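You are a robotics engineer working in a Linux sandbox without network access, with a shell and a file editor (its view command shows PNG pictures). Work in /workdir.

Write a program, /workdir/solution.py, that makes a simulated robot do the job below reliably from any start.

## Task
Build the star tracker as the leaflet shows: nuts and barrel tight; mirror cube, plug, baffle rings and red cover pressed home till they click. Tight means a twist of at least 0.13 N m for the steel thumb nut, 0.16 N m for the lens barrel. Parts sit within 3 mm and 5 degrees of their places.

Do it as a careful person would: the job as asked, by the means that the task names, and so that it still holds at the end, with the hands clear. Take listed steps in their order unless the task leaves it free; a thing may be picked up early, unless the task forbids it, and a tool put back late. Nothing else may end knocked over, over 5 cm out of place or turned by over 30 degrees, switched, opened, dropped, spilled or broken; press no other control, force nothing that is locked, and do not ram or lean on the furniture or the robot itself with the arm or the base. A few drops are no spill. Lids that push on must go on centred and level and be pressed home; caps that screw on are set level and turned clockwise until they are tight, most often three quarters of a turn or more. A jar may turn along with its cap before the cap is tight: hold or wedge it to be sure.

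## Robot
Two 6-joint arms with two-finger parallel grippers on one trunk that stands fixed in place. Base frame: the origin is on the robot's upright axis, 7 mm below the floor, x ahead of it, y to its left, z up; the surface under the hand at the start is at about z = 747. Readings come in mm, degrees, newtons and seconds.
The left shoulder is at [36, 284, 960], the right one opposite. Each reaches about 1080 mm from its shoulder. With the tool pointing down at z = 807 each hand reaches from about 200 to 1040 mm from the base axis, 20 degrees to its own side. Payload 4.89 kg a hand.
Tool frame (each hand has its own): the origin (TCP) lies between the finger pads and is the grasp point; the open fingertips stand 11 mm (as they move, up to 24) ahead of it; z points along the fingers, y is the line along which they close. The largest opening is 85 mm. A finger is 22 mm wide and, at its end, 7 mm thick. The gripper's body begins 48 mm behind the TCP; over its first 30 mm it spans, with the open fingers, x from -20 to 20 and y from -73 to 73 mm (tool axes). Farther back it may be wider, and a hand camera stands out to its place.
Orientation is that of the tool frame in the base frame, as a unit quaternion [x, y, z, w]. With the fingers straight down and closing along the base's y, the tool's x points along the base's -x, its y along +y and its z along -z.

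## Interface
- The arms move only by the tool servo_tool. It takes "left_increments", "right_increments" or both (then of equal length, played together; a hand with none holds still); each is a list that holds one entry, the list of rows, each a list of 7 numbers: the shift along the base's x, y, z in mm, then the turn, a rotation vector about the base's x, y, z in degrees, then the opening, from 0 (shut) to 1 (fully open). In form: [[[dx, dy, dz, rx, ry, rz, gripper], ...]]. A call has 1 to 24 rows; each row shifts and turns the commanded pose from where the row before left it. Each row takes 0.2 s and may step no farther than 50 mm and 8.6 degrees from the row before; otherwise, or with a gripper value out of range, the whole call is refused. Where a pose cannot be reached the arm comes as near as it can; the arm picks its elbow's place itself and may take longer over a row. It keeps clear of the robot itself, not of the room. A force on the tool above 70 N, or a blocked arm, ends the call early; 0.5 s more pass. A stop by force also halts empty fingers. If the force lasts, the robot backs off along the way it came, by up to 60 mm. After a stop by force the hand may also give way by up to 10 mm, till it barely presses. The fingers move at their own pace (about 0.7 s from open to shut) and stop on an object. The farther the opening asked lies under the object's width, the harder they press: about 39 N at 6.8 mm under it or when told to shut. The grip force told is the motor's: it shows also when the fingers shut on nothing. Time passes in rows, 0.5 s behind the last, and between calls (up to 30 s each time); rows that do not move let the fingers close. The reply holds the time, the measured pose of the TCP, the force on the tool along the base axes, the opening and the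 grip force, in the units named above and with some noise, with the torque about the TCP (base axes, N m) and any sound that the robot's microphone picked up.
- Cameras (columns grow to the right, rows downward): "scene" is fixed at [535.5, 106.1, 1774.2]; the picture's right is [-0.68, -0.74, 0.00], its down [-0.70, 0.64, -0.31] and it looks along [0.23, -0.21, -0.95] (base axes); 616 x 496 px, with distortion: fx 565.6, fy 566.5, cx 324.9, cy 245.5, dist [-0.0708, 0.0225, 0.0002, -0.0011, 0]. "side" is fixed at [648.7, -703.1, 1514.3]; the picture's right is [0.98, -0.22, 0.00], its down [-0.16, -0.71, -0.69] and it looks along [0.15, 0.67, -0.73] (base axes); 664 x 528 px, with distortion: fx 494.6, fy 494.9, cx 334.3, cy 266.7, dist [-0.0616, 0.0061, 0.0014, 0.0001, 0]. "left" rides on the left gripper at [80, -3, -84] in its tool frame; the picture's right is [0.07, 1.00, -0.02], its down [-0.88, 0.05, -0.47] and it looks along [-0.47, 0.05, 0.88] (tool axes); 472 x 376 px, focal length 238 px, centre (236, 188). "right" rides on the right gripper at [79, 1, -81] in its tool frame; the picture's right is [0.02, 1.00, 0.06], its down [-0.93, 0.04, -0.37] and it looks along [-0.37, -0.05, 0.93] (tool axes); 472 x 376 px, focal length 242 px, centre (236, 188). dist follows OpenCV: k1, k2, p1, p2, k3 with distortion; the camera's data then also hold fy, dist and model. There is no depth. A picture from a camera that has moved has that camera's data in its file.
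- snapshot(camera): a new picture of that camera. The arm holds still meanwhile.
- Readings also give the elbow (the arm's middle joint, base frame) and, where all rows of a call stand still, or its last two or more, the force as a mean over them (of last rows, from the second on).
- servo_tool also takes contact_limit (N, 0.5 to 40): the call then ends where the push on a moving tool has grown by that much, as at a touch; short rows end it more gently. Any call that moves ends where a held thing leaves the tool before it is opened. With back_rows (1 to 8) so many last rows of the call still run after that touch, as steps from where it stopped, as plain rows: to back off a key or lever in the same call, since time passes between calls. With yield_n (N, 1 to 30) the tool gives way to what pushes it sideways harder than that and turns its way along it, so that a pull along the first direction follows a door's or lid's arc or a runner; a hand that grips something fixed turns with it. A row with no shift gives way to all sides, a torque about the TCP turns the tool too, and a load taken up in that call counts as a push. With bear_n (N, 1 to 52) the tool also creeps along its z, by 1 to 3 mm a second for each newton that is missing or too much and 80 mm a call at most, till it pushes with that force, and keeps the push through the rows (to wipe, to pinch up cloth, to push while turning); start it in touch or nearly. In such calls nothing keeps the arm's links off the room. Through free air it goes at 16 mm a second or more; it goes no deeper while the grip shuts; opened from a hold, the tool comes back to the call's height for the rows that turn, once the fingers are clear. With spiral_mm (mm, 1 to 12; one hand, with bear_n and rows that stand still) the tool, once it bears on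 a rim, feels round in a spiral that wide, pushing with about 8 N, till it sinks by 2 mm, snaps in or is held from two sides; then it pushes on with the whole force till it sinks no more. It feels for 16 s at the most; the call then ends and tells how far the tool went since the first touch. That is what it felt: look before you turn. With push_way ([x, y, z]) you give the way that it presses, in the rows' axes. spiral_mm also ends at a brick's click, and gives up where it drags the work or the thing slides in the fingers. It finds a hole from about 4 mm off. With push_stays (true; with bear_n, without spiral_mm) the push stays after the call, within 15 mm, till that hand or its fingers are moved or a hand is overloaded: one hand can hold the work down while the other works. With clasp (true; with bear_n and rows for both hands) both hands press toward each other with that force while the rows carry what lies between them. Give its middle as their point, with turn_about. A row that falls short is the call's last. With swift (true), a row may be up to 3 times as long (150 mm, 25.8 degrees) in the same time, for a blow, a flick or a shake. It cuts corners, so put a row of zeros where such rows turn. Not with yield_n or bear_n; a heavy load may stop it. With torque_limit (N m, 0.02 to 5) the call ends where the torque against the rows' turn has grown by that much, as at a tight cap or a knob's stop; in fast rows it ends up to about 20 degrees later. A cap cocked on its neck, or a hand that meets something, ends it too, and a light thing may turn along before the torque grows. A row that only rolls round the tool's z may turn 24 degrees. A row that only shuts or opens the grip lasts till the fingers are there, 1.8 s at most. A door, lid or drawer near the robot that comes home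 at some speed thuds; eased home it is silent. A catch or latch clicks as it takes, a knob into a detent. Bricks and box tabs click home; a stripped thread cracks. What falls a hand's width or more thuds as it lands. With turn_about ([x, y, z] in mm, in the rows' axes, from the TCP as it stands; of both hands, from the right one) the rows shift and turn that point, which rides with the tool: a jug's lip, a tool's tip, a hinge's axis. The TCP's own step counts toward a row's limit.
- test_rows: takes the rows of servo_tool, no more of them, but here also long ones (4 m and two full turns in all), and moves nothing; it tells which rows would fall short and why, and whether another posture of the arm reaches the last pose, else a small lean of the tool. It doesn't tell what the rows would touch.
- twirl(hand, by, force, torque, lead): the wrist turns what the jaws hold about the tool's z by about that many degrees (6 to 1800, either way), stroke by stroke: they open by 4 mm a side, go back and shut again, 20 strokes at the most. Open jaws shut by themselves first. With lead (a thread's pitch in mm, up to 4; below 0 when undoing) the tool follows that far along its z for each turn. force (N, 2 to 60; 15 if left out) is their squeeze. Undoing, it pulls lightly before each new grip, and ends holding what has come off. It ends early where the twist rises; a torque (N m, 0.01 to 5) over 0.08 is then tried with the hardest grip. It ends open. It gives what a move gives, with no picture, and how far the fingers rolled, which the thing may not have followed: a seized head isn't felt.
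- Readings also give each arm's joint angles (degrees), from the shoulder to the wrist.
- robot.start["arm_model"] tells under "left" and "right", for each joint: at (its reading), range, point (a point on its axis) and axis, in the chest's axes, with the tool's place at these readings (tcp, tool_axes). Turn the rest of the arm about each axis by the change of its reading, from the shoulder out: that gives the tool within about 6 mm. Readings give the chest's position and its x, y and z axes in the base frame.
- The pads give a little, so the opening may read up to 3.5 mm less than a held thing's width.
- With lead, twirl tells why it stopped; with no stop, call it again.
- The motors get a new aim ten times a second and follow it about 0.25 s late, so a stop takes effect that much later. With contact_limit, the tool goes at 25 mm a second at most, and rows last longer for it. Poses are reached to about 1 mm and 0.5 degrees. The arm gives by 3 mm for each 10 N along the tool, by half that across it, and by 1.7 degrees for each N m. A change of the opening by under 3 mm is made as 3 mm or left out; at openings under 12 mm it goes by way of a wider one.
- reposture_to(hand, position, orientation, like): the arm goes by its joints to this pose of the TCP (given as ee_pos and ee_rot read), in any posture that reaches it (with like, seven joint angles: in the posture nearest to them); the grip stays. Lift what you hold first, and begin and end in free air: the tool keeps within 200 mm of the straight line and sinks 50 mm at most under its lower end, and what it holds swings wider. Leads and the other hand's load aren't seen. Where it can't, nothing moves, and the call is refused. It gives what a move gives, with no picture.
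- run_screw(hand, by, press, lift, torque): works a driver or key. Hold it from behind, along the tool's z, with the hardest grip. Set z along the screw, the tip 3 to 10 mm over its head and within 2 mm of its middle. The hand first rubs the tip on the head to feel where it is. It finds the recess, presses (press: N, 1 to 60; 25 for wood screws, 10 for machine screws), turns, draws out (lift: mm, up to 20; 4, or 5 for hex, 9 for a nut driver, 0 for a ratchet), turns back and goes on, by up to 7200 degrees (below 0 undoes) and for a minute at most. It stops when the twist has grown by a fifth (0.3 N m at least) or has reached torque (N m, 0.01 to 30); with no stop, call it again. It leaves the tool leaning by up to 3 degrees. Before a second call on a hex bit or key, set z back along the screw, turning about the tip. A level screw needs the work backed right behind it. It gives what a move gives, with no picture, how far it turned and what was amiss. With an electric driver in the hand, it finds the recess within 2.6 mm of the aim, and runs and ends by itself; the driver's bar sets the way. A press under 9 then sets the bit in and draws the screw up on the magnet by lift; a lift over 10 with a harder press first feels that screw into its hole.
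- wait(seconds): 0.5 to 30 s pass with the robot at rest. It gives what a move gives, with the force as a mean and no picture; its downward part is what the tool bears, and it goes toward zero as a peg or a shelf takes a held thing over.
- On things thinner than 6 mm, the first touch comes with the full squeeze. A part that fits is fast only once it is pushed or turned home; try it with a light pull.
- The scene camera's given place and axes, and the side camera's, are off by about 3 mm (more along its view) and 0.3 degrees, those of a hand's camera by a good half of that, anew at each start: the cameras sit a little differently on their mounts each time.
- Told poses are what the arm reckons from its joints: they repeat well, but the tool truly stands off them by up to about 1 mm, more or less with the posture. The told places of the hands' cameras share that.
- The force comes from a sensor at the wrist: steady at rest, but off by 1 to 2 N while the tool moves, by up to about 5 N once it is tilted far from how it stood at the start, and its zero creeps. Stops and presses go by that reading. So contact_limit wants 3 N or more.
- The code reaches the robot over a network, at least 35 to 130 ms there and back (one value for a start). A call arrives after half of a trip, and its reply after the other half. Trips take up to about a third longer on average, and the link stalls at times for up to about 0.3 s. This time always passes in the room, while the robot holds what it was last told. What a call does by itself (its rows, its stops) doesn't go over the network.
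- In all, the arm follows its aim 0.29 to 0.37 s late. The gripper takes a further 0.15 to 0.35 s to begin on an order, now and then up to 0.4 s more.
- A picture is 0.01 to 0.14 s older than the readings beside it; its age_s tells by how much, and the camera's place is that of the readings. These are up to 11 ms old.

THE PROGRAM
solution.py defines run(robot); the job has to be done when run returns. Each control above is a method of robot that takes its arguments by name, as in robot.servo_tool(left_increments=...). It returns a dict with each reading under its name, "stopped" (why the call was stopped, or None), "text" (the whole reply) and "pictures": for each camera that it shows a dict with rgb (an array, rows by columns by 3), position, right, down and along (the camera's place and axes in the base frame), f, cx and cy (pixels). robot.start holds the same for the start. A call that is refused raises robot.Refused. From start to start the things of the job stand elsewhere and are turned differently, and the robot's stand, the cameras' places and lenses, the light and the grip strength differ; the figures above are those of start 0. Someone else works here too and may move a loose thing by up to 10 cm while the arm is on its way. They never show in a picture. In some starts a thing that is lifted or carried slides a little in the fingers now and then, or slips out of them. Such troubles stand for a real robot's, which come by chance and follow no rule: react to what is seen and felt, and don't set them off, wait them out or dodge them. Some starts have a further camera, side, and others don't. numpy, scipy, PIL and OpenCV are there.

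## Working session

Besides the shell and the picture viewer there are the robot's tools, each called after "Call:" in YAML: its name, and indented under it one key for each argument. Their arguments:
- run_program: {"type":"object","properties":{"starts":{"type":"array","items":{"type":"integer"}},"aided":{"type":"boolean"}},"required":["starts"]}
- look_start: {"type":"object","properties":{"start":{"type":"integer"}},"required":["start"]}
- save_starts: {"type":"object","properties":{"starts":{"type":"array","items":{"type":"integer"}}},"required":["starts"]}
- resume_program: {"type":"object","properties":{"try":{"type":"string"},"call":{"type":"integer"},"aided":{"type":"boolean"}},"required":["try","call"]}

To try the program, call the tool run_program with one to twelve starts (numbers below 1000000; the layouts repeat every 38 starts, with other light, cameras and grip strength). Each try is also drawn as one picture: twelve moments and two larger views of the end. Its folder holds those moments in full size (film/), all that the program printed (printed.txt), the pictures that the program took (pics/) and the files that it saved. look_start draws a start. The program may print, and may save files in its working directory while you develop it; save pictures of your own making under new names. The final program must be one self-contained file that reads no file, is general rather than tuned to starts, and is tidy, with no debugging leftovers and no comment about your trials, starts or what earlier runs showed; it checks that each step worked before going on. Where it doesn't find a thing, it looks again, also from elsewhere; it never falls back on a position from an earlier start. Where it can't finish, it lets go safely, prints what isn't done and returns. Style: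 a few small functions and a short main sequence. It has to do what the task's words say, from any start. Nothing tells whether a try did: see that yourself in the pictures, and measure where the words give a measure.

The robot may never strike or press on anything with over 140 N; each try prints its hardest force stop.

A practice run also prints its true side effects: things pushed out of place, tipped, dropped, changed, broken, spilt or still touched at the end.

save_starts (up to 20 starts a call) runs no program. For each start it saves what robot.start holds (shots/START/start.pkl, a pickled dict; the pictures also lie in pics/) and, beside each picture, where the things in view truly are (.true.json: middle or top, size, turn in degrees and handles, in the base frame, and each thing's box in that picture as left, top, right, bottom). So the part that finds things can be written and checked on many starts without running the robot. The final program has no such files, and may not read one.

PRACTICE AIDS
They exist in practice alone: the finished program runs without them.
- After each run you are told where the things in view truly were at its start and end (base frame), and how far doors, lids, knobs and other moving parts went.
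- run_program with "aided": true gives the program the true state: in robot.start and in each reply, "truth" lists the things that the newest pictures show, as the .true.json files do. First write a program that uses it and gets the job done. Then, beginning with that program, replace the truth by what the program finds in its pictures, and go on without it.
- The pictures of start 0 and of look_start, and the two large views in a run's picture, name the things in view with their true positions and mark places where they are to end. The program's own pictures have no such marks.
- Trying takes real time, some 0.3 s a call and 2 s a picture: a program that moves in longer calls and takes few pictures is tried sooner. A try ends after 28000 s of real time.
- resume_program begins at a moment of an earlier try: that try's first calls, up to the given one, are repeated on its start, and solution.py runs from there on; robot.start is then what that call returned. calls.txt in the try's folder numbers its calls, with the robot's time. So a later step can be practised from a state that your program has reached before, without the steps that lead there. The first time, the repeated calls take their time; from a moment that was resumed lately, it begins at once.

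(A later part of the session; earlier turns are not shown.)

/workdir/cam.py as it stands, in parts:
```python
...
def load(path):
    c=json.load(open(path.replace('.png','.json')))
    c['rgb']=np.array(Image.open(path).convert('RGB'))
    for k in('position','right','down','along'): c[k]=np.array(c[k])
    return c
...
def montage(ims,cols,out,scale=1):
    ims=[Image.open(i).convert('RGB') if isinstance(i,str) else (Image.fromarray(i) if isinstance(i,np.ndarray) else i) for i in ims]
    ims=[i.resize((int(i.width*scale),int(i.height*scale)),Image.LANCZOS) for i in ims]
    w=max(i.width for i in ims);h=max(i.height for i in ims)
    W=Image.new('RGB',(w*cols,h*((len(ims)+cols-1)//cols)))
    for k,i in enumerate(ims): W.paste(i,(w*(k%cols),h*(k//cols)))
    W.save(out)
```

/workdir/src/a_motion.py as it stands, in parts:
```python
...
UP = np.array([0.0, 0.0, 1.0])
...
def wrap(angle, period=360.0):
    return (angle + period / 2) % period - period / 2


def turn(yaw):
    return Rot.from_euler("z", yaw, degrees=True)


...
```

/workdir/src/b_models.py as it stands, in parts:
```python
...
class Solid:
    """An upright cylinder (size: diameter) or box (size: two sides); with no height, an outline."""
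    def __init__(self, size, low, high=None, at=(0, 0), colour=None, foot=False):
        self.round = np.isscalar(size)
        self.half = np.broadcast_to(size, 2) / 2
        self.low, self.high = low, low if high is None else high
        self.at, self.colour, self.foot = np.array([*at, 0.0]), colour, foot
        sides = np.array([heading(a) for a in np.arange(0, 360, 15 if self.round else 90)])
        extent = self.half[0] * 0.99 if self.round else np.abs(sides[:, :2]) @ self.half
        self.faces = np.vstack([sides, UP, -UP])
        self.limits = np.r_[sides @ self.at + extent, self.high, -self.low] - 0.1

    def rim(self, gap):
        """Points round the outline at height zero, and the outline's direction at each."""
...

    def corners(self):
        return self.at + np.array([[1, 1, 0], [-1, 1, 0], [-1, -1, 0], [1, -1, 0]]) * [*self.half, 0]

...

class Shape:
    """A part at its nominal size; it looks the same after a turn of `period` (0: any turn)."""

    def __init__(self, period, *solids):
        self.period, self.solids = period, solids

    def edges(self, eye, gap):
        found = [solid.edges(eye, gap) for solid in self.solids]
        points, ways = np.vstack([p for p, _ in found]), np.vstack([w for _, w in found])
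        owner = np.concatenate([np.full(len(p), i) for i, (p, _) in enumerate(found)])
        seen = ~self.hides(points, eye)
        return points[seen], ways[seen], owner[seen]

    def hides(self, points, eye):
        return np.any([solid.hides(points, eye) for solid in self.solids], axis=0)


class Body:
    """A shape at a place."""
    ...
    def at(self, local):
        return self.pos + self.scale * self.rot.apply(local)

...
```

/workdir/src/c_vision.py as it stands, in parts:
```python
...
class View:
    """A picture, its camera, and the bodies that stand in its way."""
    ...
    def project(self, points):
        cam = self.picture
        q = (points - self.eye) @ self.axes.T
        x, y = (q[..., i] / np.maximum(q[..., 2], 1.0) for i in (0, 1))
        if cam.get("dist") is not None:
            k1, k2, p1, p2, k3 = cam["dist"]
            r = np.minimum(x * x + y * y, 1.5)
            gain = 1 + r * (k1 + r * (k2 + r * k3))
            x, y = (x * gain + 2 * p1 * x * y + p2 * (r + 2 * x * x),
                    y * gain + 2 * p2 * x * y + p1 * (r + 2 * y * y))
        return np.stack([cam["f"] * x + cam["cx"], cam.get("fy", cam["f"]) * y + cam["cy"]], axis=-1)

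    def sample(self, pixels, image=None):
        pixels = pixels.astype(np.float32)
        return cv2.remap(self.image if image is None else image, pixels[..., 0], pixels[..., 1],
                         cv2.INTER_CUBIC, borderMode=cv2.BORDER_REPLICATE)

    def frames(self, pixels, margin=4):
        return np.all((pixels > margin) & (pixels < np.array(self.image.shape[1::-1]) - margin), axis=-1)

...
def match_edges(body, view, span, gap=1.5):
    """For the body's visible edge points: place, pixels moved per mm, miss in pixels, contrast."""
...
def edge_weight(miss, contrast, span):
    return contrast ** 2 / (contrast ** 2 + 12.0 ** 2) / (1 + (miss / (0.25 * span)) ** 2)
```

```bash
cd /workdir; python3 - <<'E'
s=open('src/b_models.py').read()
s=s.replace('''class Shape:
''','''class Lying(Solid):
    """A solid whose axis lies along x, `lift` above the ground."""

    def __init__(self, size, low, high, lift, colour=None):
        super().__init__(size, low, high, (lift, 0), foot=True)
        self.plan = Solid((high - low, 2 * self.half[1]), lift, at=((low + high) / 2, 0), colour=colour)

    def edges(self, eye, gap):
        return tuple(a[:, ::-1] for a in super().edges(eye[::-1], gap))

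    def hides(self, points, eye):
        return super().hides(points[:, ::-1], eye[::-1])


class Shape:
''')
s=s.replace("self.at, self.colour, self.foot = np.array([*at, 0.0]), colour, foot","self.at, self.colour, self.foot, self.plan = np.array([*at, 0.0]), colour, foot, self")
s+='''

def cell_shape(colour):
    return Shape(0, Solid(36.2, 5.5, 16, colour=colour, foot=True), Solid(30.3, 16))


def ring_shape(diameter):
    return Shape(0, Solid(diameter + 0.5, 7, 21.8, colour="steel", foot=True), Solid(diameter - 6, 21.8, colour="hole"))


HOUSING = Shape(360, Solid((170, 100), 0, 7.6, colour="any"), Solid((96, 56), 8, 40, colour="gold"),
                Solid((32, 23), 8, 29.5, (-64, 0), "gold"), Solid((45.4, 37.4), 40),
                Solid((7.5, 7.5), 30, 38, (-68, 0)))
SHAPES = {
    "housing": HOUSING,
    "board": Shape(180, Solid((44.4, 36.3), 0, 1.6, colour="green"), Solid((18.4, 18.4), 2, 14, colour="steel", foot=True),
                   Solid((11.5, 11.5), 14.1, colour="hole")),
    "mount": Shape(180, Solid((96.5, 52.5), 0, 11.9, colour="gold"), Solid(35.8, 12, 20, colour="any"), Solid(29.2, 20),
                   Solid(5.2, 11.9, at=(38, 0)), Solid(5.2, 11.9, at=(-38, 0))),
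    "nut": Shape(0, Solid(17.4, 8, 19, colour="steel"), Solid(5, 19, colour="hole")),
    "cube": Shape(90, Solid((18.5, 18.5), 0, 18, colour="mirror", foot=True)),
    "plug": Shape(360, Lying(17, -14, 8, 8.6, "gold"), Lying((17.2, 17.2), 3, 8, 8.6), Lying(16.4, 8, 16, 8.6, "any"),
                  Lying(5, 16, 23, 8.6, "any")),
    "barrel": Shape(0, Solid(45.1, 0, 61.7, colour="black", foot=True), Solid(37.5, 61.7)),
    "cover": Shape(0, Solid(57.3, 6, 14.4, colour="red", foot=True)),
    **{colour + " cell": cell_shape(colour) for colour in ("purple", "green", "blue", "red")},
    **{f"ring {diameter}": ring_shape(diameter) for diameter in (45, 49, 53, 57)},
}
'''
open('src/b_models.py','w').write(s)
s=open('src/c_vision.py').read()
s=s.replace('cam["f"] * x + cam["cx"], cam.get("fy", cam["f"]) * y + cam["cy"]], axis=-1)','cam["f"] * x + cam["cx"], cam.get("fy", cam["f"]) * y + cam["cy"]], axis=-1) - 0.5')
s+='''

def fit(body, views, shift=(3, 3, 0), tilt=(0, 0, 5), axes=np.eye(3), scale=0.0, trim=(0,) * 6,
        spans=(4, 3, 2, 2, 1.5, 1.5)):
    """Moves the body onto its edges in the views; gives the share of its edges that are there.

    shift (mm) and tilt (degrees) along the rows of `axes`, scale, and the camera's trim
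    (in the same axes as the trim itself) say how uncertain each value is.
    """
    doubt = np.r_[shift, np.radians(tilt), scale, trim]
    total = np.zeros(13)
    for span in spans:
        rows, misses, contrasts = [], [], []
        for view in views:
            points, pull, miss, contrast, _ = match_edges(body, view, span)
            arm = points - body.pos
            rows.append(np.c_[pull @ axes.T, np.cross(arm, pull) @ axes.T, (arm * pull).sum(axis=1) / body.scale,
                              -pull @ view.axes.T, -np.cross(points - view.eye, pull) @ view.axes.T])
            misses.append(miss)
            contrasts.append(contrast)
        rows, miss, contrast = np.vstack(rows) * doubt, np.concatenate(misses), np.concatenate(contrasts)
        if len(miss) < 8:
            return 0.0
        weighted = rows.T * edge_weight(miss, contrast, span)
        step = np.linalg.solve(weighted @ rows + np.eye(13), weighted @ miss - total)
        total += step
        step *= doubt
        body.pos = body.pos + step[:3] @ axes
        body.rot = Rot.from_rotvec(step[3:6] @ axes) * body.rot
        body.scale += step[6]
        views[0].trim += step[7:]
    return float(np.mean((np.abs(miss) < 0.8) & (contrast > 6)))


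HUES = {"red": (0, 25, 0.45), "gold": (44, 22, 0.25), "green": (138, 40, 0.25), "blue": (221, 20, 0.55),
        "purple": (268, 24, 0.35)}


def ramp(value, low, high):
    return np.clip((value - low) / (high - low), 0, 1)


def likeness(image, colour):
    """For each pixel, how well it passes for the colour (0 to 1)."""
    hue, saturation, value = cv2.split(cv2.cvtColor(np.clip(image, 1, 255) / 255, cv2.COLOR_RGB2HSV))
    if colour in HUES:
        middle, spread, vivid = HUES[colour]
        return np.exp(-(wrap(hue - middle) / spread) ** 4) * ramp(saturation, 0.6 * vivid, 1.2 * vivid)
    if colour == "steel":
        return ramp(saturation, 0.45, 0.2) * ramp(value, 0.2, 0.7)
    if colour == "black":
        return ramp(value, 0.55, 0.2)
    return ramp(saturation, 0.5, 0.3)


def edge_field(image):
    """Edge directions, as cosine and sine of the doubled angle; they fade where contrast is low."""
    du, dv = (cv2.Sobel(image, cv2.CV_32F, *order, scale=1 / 8) for order in ((0, 1), (1, 0)))
    uu, vv, uv = (du * du).sum(axis=2), (dv * dv).sum(axis=2), (du * dv).sum(axis=2)
    return (uu - vv) / (uu + vv + 30), 2 * uv / (uu + vv + 30)


def level_grid(centre, half, cell, z):
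    steps = np.arange(-int(half / cell), int(half / cell) + 1) * cell
    return np.stack(np.meshgrid(centre[0] + steps, centre[1] + steps, [z], indexing="ij"), axis=-1)[:, :, 0]


def correlate(field, kernel):
    return cv2.filter2D(field.astype(np.float32), -1, kernel.astype(np.float32), borderType=cv2.BORDER_CONSTANT)


def face_score(face, covers, pose, cell, edges, colour):
    """How well a top face, turned and sized as `pose`, matches at each place of a view from above."""
    grid = level_grid((0, 0), pose.scale * np.linalg.norm(np.abs(face.at[:2]) + face.half) + 6, cell, 0)
    points, ways = face.rim(cell / 2)
    spots = tuple((np.round(pose.at(points)[:, :2] / cell).astype(int) + len(grid) // 2).T)
    ways = pose.rot.apply(ways)
    score = 0
    for field, wanted in zip(edges, (ways[:, 1] ** 2 - ways[:, 0] ** 2, -2 * ways[:, 0] * ways[:, 1])):
        kernel = np.zeros(grid.shape[:2])
        np.add.at(kernel, spots, wanted / len(wanted))
        score = score + correlate(field, kernel)
    terms = [score]
    local = pose.local(grid.reshape(-1, 3)).reshape(grid.shape)
    if face.colour not in ("any", "hole"):
        gap = face.gap_to(local)
        inside = np.all([gap < 0] + [other.gap_to(local) > 0 for other in covers], axis=0)
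        around = (gap > 2) & (gap < 6)
        terms.append(correlate(colour, inside / inside.sum() - (face.colour != "mirror") * 0.7 * around / around.sum()))
    return [np.log(np.clip(term, 0.02, 1)) for term in terms]


def search(shape, view, centre, half, floor, scale, cell, count=4):
    """The likeliest places of a shape that stands on `floor`, best first, as (score, body)."""
    faces = [solid.plan for solid in shape.solids if solid.plan.colour]
    layers = []
    for face in faces:
        pixels = view.project(level_grid(centre, half, cell, floor + scale * face.high))
        image, shown = view.sample(pixels), view.frames(pixels, 1)
        layers.append(([field * shown for field in edge_field(image)], likeness(image, face.colour) * shown))
    size = max(np.linalg.norm(np.abs(face.at[:2]) + face.half) for face in faces)
    yaws = np.arange(0, shape.period or 1, max(3.0, np.degrees(1.5 * cell / size)))
    best, best_yaw = -np.inf, 0
    for yaw in yaws:
        pose = Body(shape, np.zeros(3), turn(yaw), scale)
        score = np.exp(np.mean([term for i, face in enumerate(faces)
                                for term in face_score(face, faces[i + 1:], pose, cell, *layers[i])], axis=0))
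        best, best_yaw = np.maximum(best, score), np.where(score > best, yaw, best_yaw)
    grid = level_grid(centre, half, cell, floor)
    peaks = np.argwhere(best == ndimage.maximum_filter(best, int(24 / cell)))
    peaks = map(tuple, peaks[np.argsort(-best[tuple(peaks.T)])[:count]])
    return [(float(best[p]), Body(shape, grid[p], turn(best_yaw[p]), scale)) for p in peaks]
'''
open('src/c_vision.py','w').write(s)
s=open('src/b_models.py').read()
s=s.replace('''    def corners(self):
''','''    def gap_to(self, points):
        """The level distance from the outline, below zero inside it."""
        off = np.abs(points - self.at)[..., :2]
        return np.linalg.norm(off, axis=-1) - self.half[0] if self.round else (off - self.half).max(axis=-1)

    def corners(self):
''')
open('src/b_models.py','w').write(s)
E
cat > t3.py <<'E'
from dims import *
import json,time,collections
N={'housing':'tracker housing','board':'detector board','mount':'lens mount','nut':'steel thumb nut','cube':'mirror cube','barrel':'lens barrel','cover':'baffle cover','ring 45':'smallest baffle ring','ring 49':'small baffle ring','ring 53':'large baffle ring','ring 57':'largest baffle ring',**{c+' cell':c+' lens cell' for c in('purple','green','blue','red')},'plug':'plug'}
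if __name__=='__main__':
  R=collections.defaultdict(list)
  for s in range(0,40,int(sys.argv[1])):
    v=View(load(f'shots/{s}/pics/000_scene.png')); T=json.load(open(f'shots/{s}/pics/000_scene.true.json'))['things']
    h=[t for t in T if t['name']=='tracker housing'][0]; sc=h['size'][0]/170; z=h['foot_top_z'][0]
    for k,n in N.items():
        if len(sys.argv)>2 and k not in sys.argv[2:]: continue
        t0=time.time()
        r=search(SHAPES[k],v,(800,0),650,740 if k=='housing' else z+4.3,.96 if k=='housing' else sc,3 if k=='housing' else 1.6,8)
        tt=[np.array(t['centre'][:2]) for t in T if t['name']==n]
        ok=[any(np.linalg.norm(b.pos[:2]-t)<18 for t in tt) for _,b in r] if tt else [1]+[0]*7
        good=sorted([a for (a,b),o in zip(r,ok) if o])[::-1]+[0,0]; bad=[a for (a,b),o in zip(r,ok) if not o]
        g=good[max(len(tt)-1,0)]
        R[k].append((g,max(bad),time.time()-t0))
        if g<max(bad): print(s,k,round(g,2),round(max(bad),2),end=' | ')
  print()
  for k in R:
    a=np.array(R[k]); print(k,np.percentile(a[:,0],[0,10,50]),np.percentile(a[:,1],[50,90,100]),round(a[:,2].mean(),2))
E
time python3 t3.py 2
```

```text
0 barrel 0.77 0.8 | 0 ring 53 0.82 0.82 | 2 barrel 0.7 0.77 | 2 cover 0 0.34 | 2 ring 45 0 0.41 | 2 ring 49 0.42 0.49 | 2 ring 57 0.6 0.67 | 4 barrel 0.74 0.8 | 4 cover 0.3 0.4 | 4 ring 49 0 0.76 | 6 cube 0.91 0.91 | 6 barrel 0.77 0.82 | 8 barrel 0.75 0.77 | 8 ring 45 0 0.62 | 8 ring 57 0 0.8 | 10 barrel 0.74 0.78 | 10 ring 57 0.6 0.78 | 12 barrel 0.78 0.82 | 14 barrel 0.74 0.81 | 16 barrel 0.73 0.81 | 18 barrel 0.74 0.81 | 18 ring 45 0 0.58 | 20 barrel 0.7 0.81 | 20 ring 53 0.39 0.72 | 22 barrel 0.77 0.81 | 22 ring 49 0.39 0.77 | 22 ring 57 0 0.82 | 24 barrel 0.75 0.81 | 26 barrel 0.76 0.79 | 26 ring 53 0 0.78 | 28 barrel 0.79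 0.83 | 28 ring 57 0.82 0.83 | 30 barrel 0.78 0.8 | 30 ring 57 0.74 0.76 | 32 barrel 0.59 0.77 | 34 cube 0.93 0.93 | 34 red cell 0.77 0.88 | 36 barrel 0.77 0.81 | 38 barrel 0.78 0.78 | 38 ring 53 0.76 0.81 | 38 red cell 0.78 0.78 | 
housing [0.58 0.63 0.7 ] [0.4  0.42 0.42] 6.04
board [0.42 0.59 0.69] [0.29 0.33 0.38] 5.66
mount [0.8  0.82 0.86] [0.46 0.51 0.54] 5.85
nut [0.6  0.69 0.79] [0.48 0.55 0.6 ] 0.22
cube [0.91 0.91 0.93] [0.9  0.92 0.93] 0.57
barrel [0.59 0.7  0.76] [0.8  0.82 0.83] 0.14
cover [0.   0.76 0.85] [0.37 0.4  0.44] 0.18
ring 45 [0.   0.   0.77] [0.56 0.62 0.63] 0.25
ring 49 [0.   0.41 0.8 ] [0.74 0.81 0.85] 0.26
ring 53 [0.   0.61 0.78] [0.74 0.81 0.87] 0.27
ring 57 [0.   0.54 0.78] [0.76 0.82 0.89] 0.27
purple cell [0.53 0.72 0.74] [0.5  0.61 0.66] 0.19
green cell [0.56 0.67 0.73] [0.47 0.57 0.63] 0.18
blue cell [0.71 0.77 0.79] [0.52 0.66 0.68] 0.2
red cell [0.71 0.73 0.77] [0.63 0.76 0.88] 0.16
plug [0.39 0.4  0.43] [0.4  0.44 0.44] 7.73
real	9m24.279s
user	9m24.624s
sys	0m4.013s
```

```bash
cd /workdir; python3 - <<'E'
s=open('src/c_vision.py').read()
s=s[:s.index('def likeness')]
s+='''def likeness(image, colour):
    """For each pixel, how well it passes for the colour (0 to 1)."""
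    hue, saturation, value = cv2.split(cv2.cvtColor(np.clip(image, 1, 255) / 255, cv2.COLOR_RGB2HSV))
    saturation *= value / (value + 0.03)
    if colour in HUES:
        middle, spread, vivid = HUES[colour]
        return np.exp(-(wrap(hue - middle) / spread) ** 4) * ramp(saturation, 0.6 * vivid, 1.2 * vivid)
    shade = {"steel": ramp(value, 0.2, 0.6), "black": ramp(value, 0.6, 0.15)}.get(colour, 1.0)
    return ramp(saturation, 0.5, 0.25) * shade


def edge_field(image):
    """Edge directions, as cosine and sine of the doubled angle; they fade where contrast is low."""
    dx, dy = (cv2.Sobel(image, cv2.CV_32F, *order, scale=1 / 8) for order in ((0, 1), (1, 0)))
    xx, yy, xy = (dx * dx).sum(axis=2), (dy * dy).sum(axis=2), (dx * dy).sum(axis=2)
    return (yy - xx) / (xx + yy + 30), -2 * xy / (xx + yy + 30)


def level_grid(centre, half, cell, z):
    steps = np.arange(-int(half / cell), int(half / cell) + 1) * cell
    return np.stack(np.meshgrid(centre[0] + steps, centre[1] + steps, [z], indexing="ij"), axis=-1)[:, :, 0]


def correlate(field, kernel):
    return cv2.filter2D(field.astype(np.float32), -1, kernel.astype(np.float32), borderType=cv2.BORDER_CONSTANT)


def peaks(field, apart, count):
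    found = np.argwhere((field == ndimage.maximum_filter(field, int(apart))) & (field > 0.03))
    return [tuple(p) for p in found[np.argsort(-field[tuple(found.T)])[:count]]]


def face_terms(face, covers, pose, cell, edges, colour):
    """How well a top face's outline and colour match at each place of a view from above."""
    grid = level_grid((0, 0), pose.scale * face.radius + 6, cell, 0)
    points, ways = face.rim(cell / 2)
    spots = tuple((np.round(pose.at(points)[:, :2] / cell).astype(int) + len(grid) // 2).T)
    x, y, _ = pose.rot.apply(ways).T
    terms = [0]
    for field, wanted in zip(edges, (x * x - y * y, 2 * x * y)):
        kernel = np.zeros(grid.shape[:2])
        np.add.at(kernel, spots, wanted / len(wanted))
        terms[0] += correlate(field, kernel)
    if face.colour != "any":
        local = pose.local(grid.reshape(-1, 3)).reshape(grid.shape)
        gap = face.gap_to(local)
        inside = np.all([gap < 0] + [other.gap_to(local) > 0 for other in covers], axis=0)
        around = (gap > 2) & (gap < 6)
        terms.append(correlate(colour, inside / inside.sum() - (face.colour != "mirror") * 0.6 * around / around.sum()))
    return terms


def search(shape, view, centres, slack, floor, scale, cell, count=1):
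    """The likeliest places, within `slack` of the centres, of a shape standing on `floor`: (score, body)."""
    faces = shape.faces
    grid = np.vstack([level_grid(c, shape.radius + slack + 6, cell, floor) for c in centres])
    layers = []
    for face in faces:
        pixels = view.project(grid + scale * face.high * UP)
        image, shown = view.sample(pixels), view.frames(pixels, 1)
        layers.append(([field * shown for field in edge_field(image)], likeness(image, face.colour) * shown))
    best, best_yaw = 0, 0
    for yaw in np.arange(0, shape.period or 1, max(3.0, np.degrees(1.5 * cell / shape.radius))):
        pose = Body(shape, np.zeros(3), turn(yaw), scale)
        terms = [t for i, face in enumerate(faces) for t in face_terms(face, faces[i + 1:], pose, cell, *layers[i])]
        score = np.prod(np.clip(terms, 0.02, 1), axis=0) ** (1 / len(terms))
        best, best_yaw = np.maximum(best, score), np.where(score > best, yaw, best_yaw)
    near = np.abs(level_grid((0, 0), shape.radius + slack + 6, cell, 0)).max(axis=-1) <= slack
    best = best * np.tile(near, (len(centres), 1))
    return [(float(best[p]), Body(shape, grid[p], turn(best_yaw[p]), scale)) for p in peaks(best, 24 / cell, count)]


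class TableMap:
    """The table from above, as the fixed camera shows it."""
    CELL = 2.0

    def __init__(self, view, height):
        self.view, self.grid = view, level_grid((800, 0), 760, self.CELL, height)
        pixels = view.project(self.grid)
        self.image = np.clip(view.sample(pixels), 1, 255) * view.frames(pixels, 1)[..., None] + np.float32(1)
        smooth = cv2.GaussianBlur(self.image, (0, 0), 1.0)
        tint = np.log(smooth[..., [0, 2]] / smooth[..., [1]])
        mat = np.median(tint[(tint[..., 0] < -0.15) & (tint[..., 1] < 0.15)], axis=0)
        alike = np.linalg.norm((tint - mat) * [1, 1.6], axis=-1) < 0.5 * np.linalg.norm(mat * [1, 1.6])
        self.bare = ndimage.binary_opening(alike & (tint[..., 1] < mat[1] + 0.2), iterations=2)
        hull = cv2.convexHull(np.argwhere(ndimage.binary_opening(self.bare, iterations=4))[:, ::-1])
        self.top = cv2.fillConvexPoly(np.zeros(self.bare.shape, np.uint8), hull, 1) > 0
        pale = self.top & ~self.bare & (smooth[..., 0] > 0.95 * np.median(smooth[self.bare][:, 1]))
        broad = cv2.blur(pale.astype(np.float32), (45, 45)) > 0.55
        self.leaflet = self.distance_to(broad) < 12
        self.ground = self.top & (cv2.blur(pale.astype(np.float32), (65, 65)) < 0.4)

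    def distance_to(self, mask):
        return cv2.distanceTransform((~mask).astype(np.uint8), cv2.DIST_L2, 5) * self.CELL

    def read(self, field, points):
        index = np.round((np.asarray(points)[..., :2] - self.grid[0, 0, :2]) / self.CELL).astype(int)
        return field[tuple(np.moveaxis(np.clip(index, 0, len(field) - 1), -1, 0))]

    def find(self, shape, floor, scale, count):
        """Looks for patches of the shape's colour, then for its outline at each."""
        face = next(face for face in shape.faces if face.colour != "any")
        size = face.half.min() / self.CELL / 1.5
        if face.colour == "mirror":
            field = np.hypot(*edge_field(self.image)) * likeness(self.image, "mirror")
        else:
            field = likeness(self.image, face.colour)
        blobs = cv2.GaussianBlur(field, (0, 0), size) - 0.8 * cv2.GaussianBlur(field, (0, 0), 2 * size)
        eye = self.view.eye
        tops = [eye + (self.grid[p] - eye) * (floor + face.high - eye[2]) / (self.grid[p][2] - eye[2])
                for p in peaks(blobs * self.ground, 3 * size + 4, 6 if shape.radius > 40 else 24)]
        slack = 8 + face.half.max() / 2
        return search(shape, self.view, tops, slack, floor, scale, 1.4 + shape.radius / 80, count) if tops else []
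'''
open('src/c_vision.py','w').write(s)
s=open('src/b_models.py').read()
s=s.replace('"hole"','"any"').replace('Solid(37.5, 61.7)','Solid(37.5, 61.7, colour="any")')
s=s.replace('''        self.period, self.solids = period, solids
''','''        self.period, self.solids = period, solids
        self.faces = [solid.plan for solid in solids if solid.plan.colour]
        self.radius = max(solid.plan.radius for solid in solids)
''')
s=s.replace('''        sides = np.array([heading''','''        self.radius = np.hypot(*at) + self.half[0] if self.round else np.linalg.norm(np.abs(at) + self.half)
        sides = np.array([heading''')
open('src/b_models.py','w').write(s)
s=open('t3.py').read()
s=s.replace("    for k,n in N.items():","    t0=time.time(); M=TableMap(v,740); R['map'].append((0,0,time.time()-t0)); im=M.image.copy(); im[M.bare]*=.4; im[~M.ground]=im[~M.ground]*.5+[60,0,0]; im[M.leaflet]+=[0,0,70]; im=np.clip(im,0,255).astype(np.uint8)\n    for k,n in N.items():")
s=s.replace("r=search(SHAPES[k],v,(800,0),650,740 if k=='housing' else z+4.3,.96 if k=='housing' else sc,3 if k=='housing' else 1.6,8)","r=M.find(SHAPES[k],740 if k=='housing' else z+4.3,.96 if k=='housing' else sc,8)\n        if k=='plug':\n            for j in (0,1): b=r[j][1]; cv2.line(im,*[tuple(((b.at([x,0,0])-M.grid[0,0])[1::-1]/2).astype(int)) for x in (30,70)],(255,255*j,255),4-2*j)")
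s=s.replace("bad=[a for (a,b),o in zip(r,ok) if not o]","bad=[a for (a,b),o in zip(r,ok) if not o]+[0]")
s=s.replace("  print()\n","    ims.append(im[200:600,40:-40][::-1,::-1])\n  print(); montage(ims,5,'v/a.png',.58)\n").replace("  R=coll","  ims=[];R=coll")
open('t3.py','w').write(s)
E
time python3 t3.py 1
```

```text
0 board 0 0.36 | 0 cube 0 0.78 | 0 ring 45 0 0.4 | 0 ring 49 0 0.38 | 0 ring 53 0 0.38 | 0 ring 57 0 0.37 | 0 green cell 0 0.45 | 1 board 0 0.32 | 1 cube 0 0.91 | 1 cover 0.3 0.34 | 1 ring 45 0 0.42 | 1 ring 49 0 0.41 | 1 ring 53 0 0.48 | 1 ring 57 0 0.41 | 2 board 0 0.3 | 2 cube 0 0.91 | 2 cover 0.18 0.33 | 2 ring 45 0 0.3 | 2 ring 49 0 0.3 | 2 ring 53 0 0.28 | 2 ring 57 0 0.33 | 3 cube 0 0.89 | 3 barrel 0.7 0.71 | 3 ring 45 0 0.42 | 3 ring 49 0 0.38 | 3 ring 53 0 0.35 | 3 ring 57 0 0.36 | 4 cube 0 0.86 | 4 cover 0.29 0.39 | 4 ring 45 0 0.68 | 4 ring 49 0 0.57 | 4 ring 53 0 0.53 | 4 ring 57 0 0.48 | 5 board 0 0.38 | 5 cube 0.95 0.95 | 5 barrel 0.8 0.82 | 5 ring 45 0 0.33 | 5 ring 49 0 0.34 | 5 ring 53 0 0.35 | 5 ring 57 0 0.37 | 6 board 0 0.27 | 6 cube 0.93 0.93 | 6 barrel 0.74 0.8 | 6 ring 45 0 0.34 | 6 ring 49 0 0.32 | 6 ring 53 0 0.3 | 6 ring 57 0 0.28 | 7 board 0 0.24 | 7 barrel 0.71 0.72 | 7 ring 45 0 0.35 | 7 ring 49 0 0.31 | 7 ring 53 0 0.31 | 7 ring 57 0 0.34 | 8 board 0 0.29 | 8 ring 45 0 0.39 | 8 ring 49 0 0.33 | 8 ring 53 0 0.31 | 8 ring 57 0 0.33 | 9 board 0 0.3 | 9 cube 0 0.79 | 9 ring 45 0 0.38 | 9 ring 49 0 0.37 | 9 ring 53 0 0.38 | 9 ring 57 0 0.38 | 9 green cell 0.39 0.42 | 10 board 0 0.29 | 10 nut 0 0.47 | 10 ring 45 0 0.36 | 10 ring 49 0 0.33 | 10 ring 53 0 0.4 | 10 ring 57 0 0.54 | 10 green cell 0 0.54 | 11 cube 0 0.88 | 11 ring 45 0 0.37 | 11 ring 49 0 0.37 | 11 ring 53 0 0.38 | 11 ring 57 0 0.38 | 11 red cell 0.76 0.85 | 12 board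 0 0.31 | 12 ring 45 0 0.32 | 12 ring 49 0 0.31 | 12 ring 53 0 0.34 | 12 ring 57 0 0.3 | 12 green cell 0 0.43 | 13 board 0 0.37 | 13 barrel 0.75 0.8 | 13 ring 45 0 0.38 | 13 ring 49 0 0.4 | 13 ring 53 0 0.34 | 13 ring 57 0 0.36 | 14 nut 0 0.47 | 14 ring 45 0 0.38 | 14 ring 49 0 0.37 | 14 ring 53 0 0.37 | 14 ring 57 0 0.41 | 15 board 0 0.33 | 15 barrel 0.73 0.74 | 15 ring 45 0 0.3 | 15 ring 49 0 0.28 | 15 ring 53 0 0.33 | 15 ring 57 0 0.37 | 15 green cell 0 0.44 | 16 board 0 0.34 | 16 cube 0.91 0.91 | 16 barrel 0.75 0.76 | 16 ring 45 0 0.39 | 16 ring 49 0 0.34 | 16 ring 53 0 0.37 | 16 ring 57 0 0.4 | 17 board 0 0.3 | 17 barrel 0.73 0.75 | 17 ring 45 0 0.29 | 17 ring 49 0 0.32 | 17 ring 53 0 0.32 | 17 ring 57 0 0.31 | 18 board 0 0.33 | 18 barrel 0.71 0.72 | 18 ring 45 0 0.38 | 18 ring 49 0 0.33 | 18 ring 53 0 0.35 | 18 ring 57 0 0.35 | 19 board 0 0.26 | 19 barrel 0.79 0.83 | 19 ring 45 0 0.4 | 19 ring 49 0 0.41 | 19 ring 53 0 0.37 | 19 ring 57 0 0.39 | 20 board 0 0.31 | 20 barrel 0.79 0.82 | 20 ring 45 0 0.26 | 20 ring 49 0 0.29 | 20 ring 53 0 0.29 | 20 ring 57 0 0.35 | 21 housing 0 0.77 | 21 board 0 0.31 | 21 nut 0 0.62 | 21 cube 0 0.88 | 21 cover 0 0.84 | 21 ring 45 0 0.3 | 21 ring 49 0 0.3 | 21 ring 53 0 0.33 | 21 ring 57 0 0.38 | 21 green cell 0 0.45 | 22 cube 0 0.77 | 22 ring 45 0 0.37 | 22 ring 49 0 0.4 | 22 ring 53 0 0.38 | 22 ring 57 0 0.36 | 23 board 0 0.34 | 23 ring 45 0 0.46 | 23 ring 49 0 0.4 | 23 ring 53 0 0.41 | 23 ring 57 0 0.39 | 24 board 0 0.27 | 24 cube 0 0.79 | 24 ring 45 0 0.45 | 24 ring 49 0 0.42 | 24 ring 53 0 0.37 | 24 ring 57 0 0.4 | 24 green cell 0 0.47 | 25 ring 45 0 0.36 | 25 ring 49 0 0.27 | 25 ring 53 0 0.3 | 25 ring 57 0 0.32 | 25 red cell 0.78 0.82 | 26 cube 0 0.75 | 26 barrel 0.78 0.83 | 26 ring 45 0 0.3 | 26 ring 49 0 0.3 | 26 ring 53 0 0.32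 | 26 ring 57 0 0.36 | 27 board 0 0.29 | 27 cube 0 0.78 | 27 ring 45 0 0.35 | 27 ring 49 0 0.37 | 27 ring 53 0 0.36 | 27 ring 57 0 0.36 | 27 red cell 0.76 0.78 | 28 board 0 0.31 | 28 ring 45 0 0.33 | 28 ring 49 0 0.34 | 28 ring 53 0 0.33 | 28 ring 57 0 0.33 | 29 board 0 0.31 | 29 barrel 0.79 0.85 | 29 ring 45 0 0.36 | 29 ring 49 0 0.33 | 29 ring 53 0 0.31 | 29 ring 57 0 0.29 | 29 green cell 0 0.42 | 29 red cell 0.78 0.84 | 30 board 0 0.36 | 30 cube 0 0.78 | 30 barrel 0.7 0.74 | 30 ring 45 0 0.42 | 30 ring 49 0 0.5 | 30 ring 53 0 0.45 | 30 ring 57 0 0.37 | 31 ring 45 0 0.39 | 31 ring 49 0 0.41 | 31 ring 53 0 0.36 | 31 ring 57 0 0.46 | 32 board 0 0.21 | 32 cube 0 0.94 | 32 barrel 0.71 0.75 | 32 ring 45 0 0.42 | 32 ring 49 0 0.4 | 32 ring 53 0 0.39 | 32 ring 57 0 0.43 | 33 barrel 0.75 0.76 | 33 ring 45 0 0.47 | 33 ring 49 0 0.39 | 33 ring 53 0 0.34 | 33 ring 57 0 0.35 | 34 board 0 0.37 | 34 barrel 0.78 0.8 | 34 ring 45 0 0.41 | 34 ring 49 0 0.36 | 34 ring 53 0 0.33 | 34 ring 57 0 0.33 | 34 green cell 0 0.43 | 34 red cell 0.79 0.86 | 35 board 0 0.33 | 35 nut 0 0.6 | 35 cube 0 0.92 | 35 ring 45 0 0.46 | 35 ring 49 0 0.35 | 35 ring 53 0 0.36 | 35 ring 57 0 0.39 | 36 board 0 0.24 | 36 ring 45 0 0.47 | 36 ring 49 0 0.35 | 36 ring 53 0 0.31 | 36 ring 57 0 0.33 | 37 board 0 0.35 | 37 cube 0 0.91 | 37 ring 45 0 0.43 | 37 ring 49 0 0.4 | 37 ring 53 0 0.35 | 37 ring 57 0 0.35 | 38 ring 45 0 0.39 | 38 ring 49 0 0.36 | 38 ring 53 0 0.37 | 38 ring 57 0 0.39 | 39 cube 0 0.76 | 39 cover 0.23 0.37 | 39 ring 45 0 0.37 | 39 ring 49 0 0.33 | 39 ring 53 0 0.34 | 39 ring 57 0 0.39 | 
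map [0. 0. 0.] [0. 0. 0.] 0.1
housing [0.   0.64 0.72] [0.41 0.45 0.77] 3.31
board [0. 0. 0.] [0.31 0.36 0.38] 1.58
mount [0.82 0.85 0.88] [0.52 0.57 0.61] 0.85
nut [0.   0.64 0.85] [0.51 0.61 0.66] 0.03
cube [0.   0.   0.92] [0.91 0.93 0.95] 0.14
barrel [0.6  0.7  0.74] [0.74 0.82 0.85] 0.07
cover [0.   0.3  0.83] [0.36 0.41 0.84] 0.05
ring 45 [0. 0. 0.] [0.38 0.46 0.68] 0.07
ring 49 [0. 0. 0.] [0.36 0.41 0.57] 0.07
ring 53 [0. 0. 0.] [0.35 0.4  0.53] 0.08
ring 57 [0. 0. 0.] [0.37 0.41 0.54] 0.08
purple cell [0.52 0.72 0.76] [0.22 0.51 0.67] 0.05
green cell [0.   0.   0.75] [0.41 0.46 0.54] 0.09
blue cell [0.66 0.72 0.77] [0.33 0.54 0.65] 0.07
red cell [0.72 0.75 0.78] [0.59 0.78 0.86] 0.04
plug [0.32 0.36 0.42] [0.37 0.42 0.45] 1.42
real	5m27.530s
user	5m25.620s
sys	0m1.184s
```

View /workdir/v/a.png

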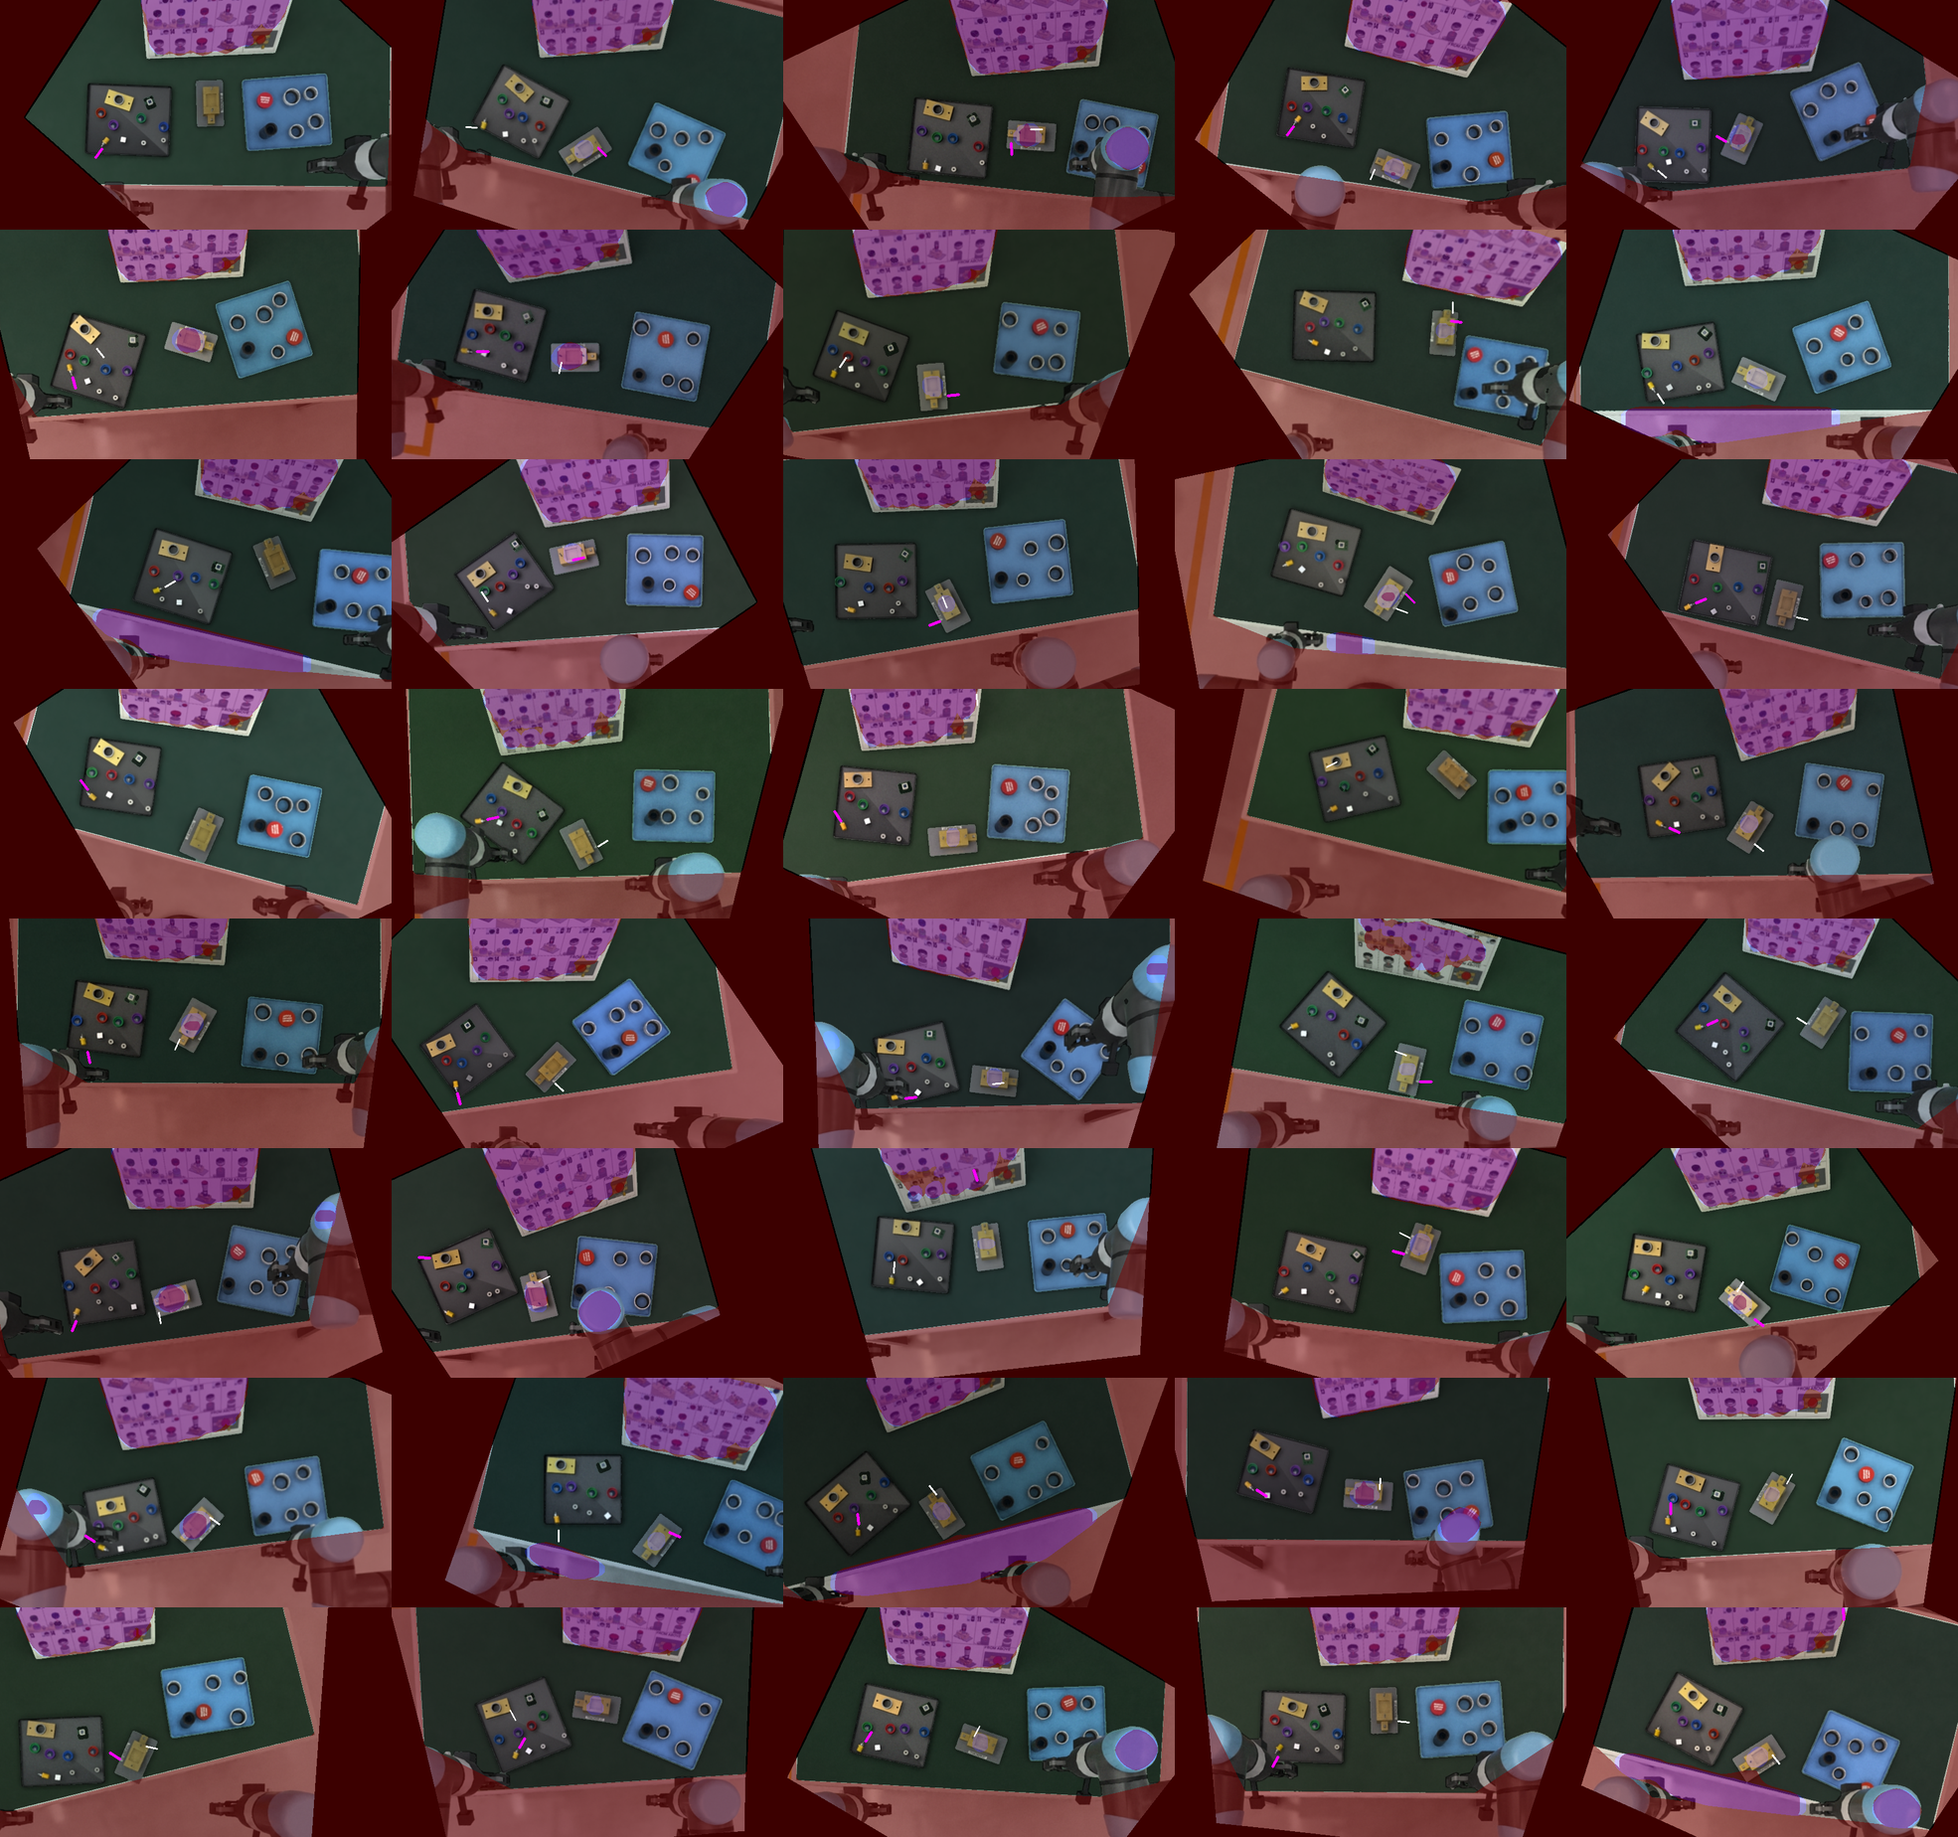

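```bash
cd /workdir; python3 - <<'E'
s=open('src/c_vision.py').read()
s=s[:s.index('def face_terms')]
s+='''def face_kernels(face, covers, pose, cell):
    """Templates of a top face seen from above: two for its outline, one for its colour."""
    grid = level_grid((0, 0), pose.scale * face.radius + 6, cell, 0)
    points, ways = face.rim(cell / 2)
    spots = tuple((np.round(pose.at(points)[:, :2] / cell).astype(int) + len(grid) // 2).T)
    x, y, _ = pose.rot.apply(ways).T
    kernels = np.zeros((3, *grid.shape[:2]))
    np.add.at(kernels[0], spots, (x * x - y * y) / len(x))
    np.add.at(kernels[1], spots, 2 * x * y / len(x))
    local = pose.local(grid.reshape(-1, 3)).reshape(grid.shape)
    gap = face.gap_to(local)
    inside = np.all([gap < 0] + [other.gap_to(local) > 0 for other in covers], axis=0)
    around = (gap > 2) & (gap < 6)
    kernels[2] = inside / max(1, inside.sum()) - (face.colour != "mirror") * 0.6 * around / around.sum()
    return kernels


def score_maps(shape, view, grid, scale, cell, blend=False):
    """Yields each yaw with the shape's score all over the grid; blended, one score for all yaws."""
    faces, layers = shape.faces, []
    for face in faces:
        pixels = view.project(grid + scale * face.high * UP)
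        image = view.sample(pixels)
        layers.append(np.array([*edge_field(image), likeness(image, face.colour)]) * view.frames(pixels, 1))
    yaws = np.arange(0, shape.period or 1, max(4.0, np.degrees(1.5 * cell / shape.radius)))
    templates = [[face_kernels(face, faces[i + 1:], Body(shape, np.zeros(3), turn(yaw), scale), cell)
                  for i, face in enumerate(faces)] for yaw in yaws[::1 + blend]]
    if blend:
        templates = [[np.mean(kernels, axis=0) for kernels in zip(*templates)]]
    for yaw, template in zip(yaws, templates):
        terms = []
        for face, layer, kernels in zip(faces, layers, template):
            terms.append(correlate(layer[0], kernels[0]) + correlate(layer[1], kernels[1]) + 0.2 * blend)
            if face.colour != "any":
                terms.append(correlate(layer[2], kernels[2]))
        yield yaw, np.prod(np.clip(terms, 0.02, 1), axis=0) ** (1 / len(terms))


def search(shape, view, centres, slack, floor, scale, cell, count=1):
    """The likeliest places, within `slack` of the centres, of a shape standing on `floor`: (score, body)."""
    half = shape.radius + slack + 6
    grid = np.vstack([level_grid(centre, half, cell, floor) for centre in centres])
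    best, best_yaw = 0, 0
    for yaw, score in score_maps(shape, view, grid, scale, cell):
        best, best_yaw = np.maximum(best, score), np.where(score > best, yaw, best_yaw)
    best = best * np.tile(np.abs(level_grid((0, 0), half, cell, 0)).max(axis=-1) <= slack, (len(centres), 1))
    return [(float(best[p]), Body(shape, grid[p], turn(best_yaw[p]), scale)) for p in peaks(best, 24 / cell, count)]


def large_patches(mask, share):
    """The patches of a mask that have at least this share of the largest one's area."""
    labels, _ = ndimage.label(mask)
    areas = np.bincount(labels.ravel())
    areas[0] = 0
    return (areas >= max(1, share * areas.max()))[labels]


def hull_of(mask):
    filled = np.zeros(mask.shape, np.uint8)
    if mask.any():
        cv2.fillConvexPoly(filled, cv2.convexHull(np.argwhere(mask)[:, ::-1]), 1)
    return filled > 0


class TableMap:
    """The table from above, as a fixed camera shows it."""
    CELL = 1.8

    def __init__(self, view, height):
        self.view, self.grid = view, level_grid((840, 0), 780, self.CELL, height)[200:-200]
        pixels = view.project(self.grid)
        image = np.clip(view.sample(pixels), 0, 255) * view.frames(pixels, 1)[..., None]
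        red, green, blue = cv2.split(np.log(cv2.GaussianBlur(image, (0, 0), 1.0) + 1))
        tint = np.dstack([red - green, 1.6 * (blue - green)])
        mat = np.median(tint[(red < green - 0.2) & (blue < green + 0.15)], axis=0)
        alike = (np.linalg.norm(tint - mat, axis=-1) < 0.45 * np.linalg.norm(mat)) & (tint[..., 1] < mat[1] + 0.3)
        self.bare = large_patches(ndimage.binary_opening(alike, iterations=2), 0.05)
        self.top = hull_of(self.bare)
        pale = self.top & ~self.bare & (np.abs(blue - red) < 0.5) & (red > np.median(green[self.bare]) - 0.2)
        self.leaflet = hull_of(large_patches(ndimage.binary_opening(ndimage.binary_closing(pale, iterations=3),
                                                                    iterations=8), 1.0))

    def distance_to(self, mask):
        return cv2.distanceTransform((~mask).astype(np.uint8), cv2.DIST_L2, 5) * self.CELL

    def read(self, field, points):
        index = np.round((np.asarray(points)[..., :2] - self.grid[0, 0, :2]) / self.CELL).astype(int)
        return field[tuple(np.moveaxis(np.clip(index, 0, np.array(field.shape) - 1), -1, 0))]

    def find(self, shape, floor, scale, count=6):
        """The likeliest places of a shape on the table: (score, body)."""
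        grid = self.grid * [1, 1, 0] + floor * UP
        _, rough = next(score_maps(shape, self.view, grid, scale, self.CELL, blend=True))
        spots = peaks(rough * self.top * ~self.leaflet, 24 / self.CELL, count if shape.radius > 40 else 3 * count)
        return search(shape, self.view, [grid[p] for p in spots], 6 + shape.radius / 6, floor, scale,
                      1.2 + shape.radius / 80, count) if spots else []
'''
open('src/c_vision.py','w').write(s)
s=open('t3.py').read()
s=s.replace("im[~M.ground]=im[~M.ground]*.5","im[~M.top]=im[~M.top]*.5").replace("[1::-1]/2)","[1::-1]/1.8)").replace("im[200:600,40:-40]","im").replace("'v/a.png',.58","'v/a.png',.42").replace("<18 for","<25 for")
s=s.replace("if g<max(bad): print","if g<.5 and k!='plug' or g<max(bad) and k not in('barrel','cube'): print")
open('t3.py','w').write(s)
E
time python3 t3.py 1
```

```text
Traceback (most recent call last):
  File "/workdir/t3.py", line 9, in <module>
    t0=time.time(); M=TableMap(v,740); R['map'].append((0,0,time.time()-t0)); im=M.image.copy(); im[M.bare]*=.4; im[~M.top]=im[~M.top]*.5+[60,0,0]; im[M.leaflet]+=[0,0,70]; im=np.clip(im,0,255).astype(np.uint8)
                                                                                 ^^^^^^^
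AttributeError: 'TableMap' object has no attribute 'image'

real	0m0.509s
user	0m0.567s
sys	0m0.096s
```

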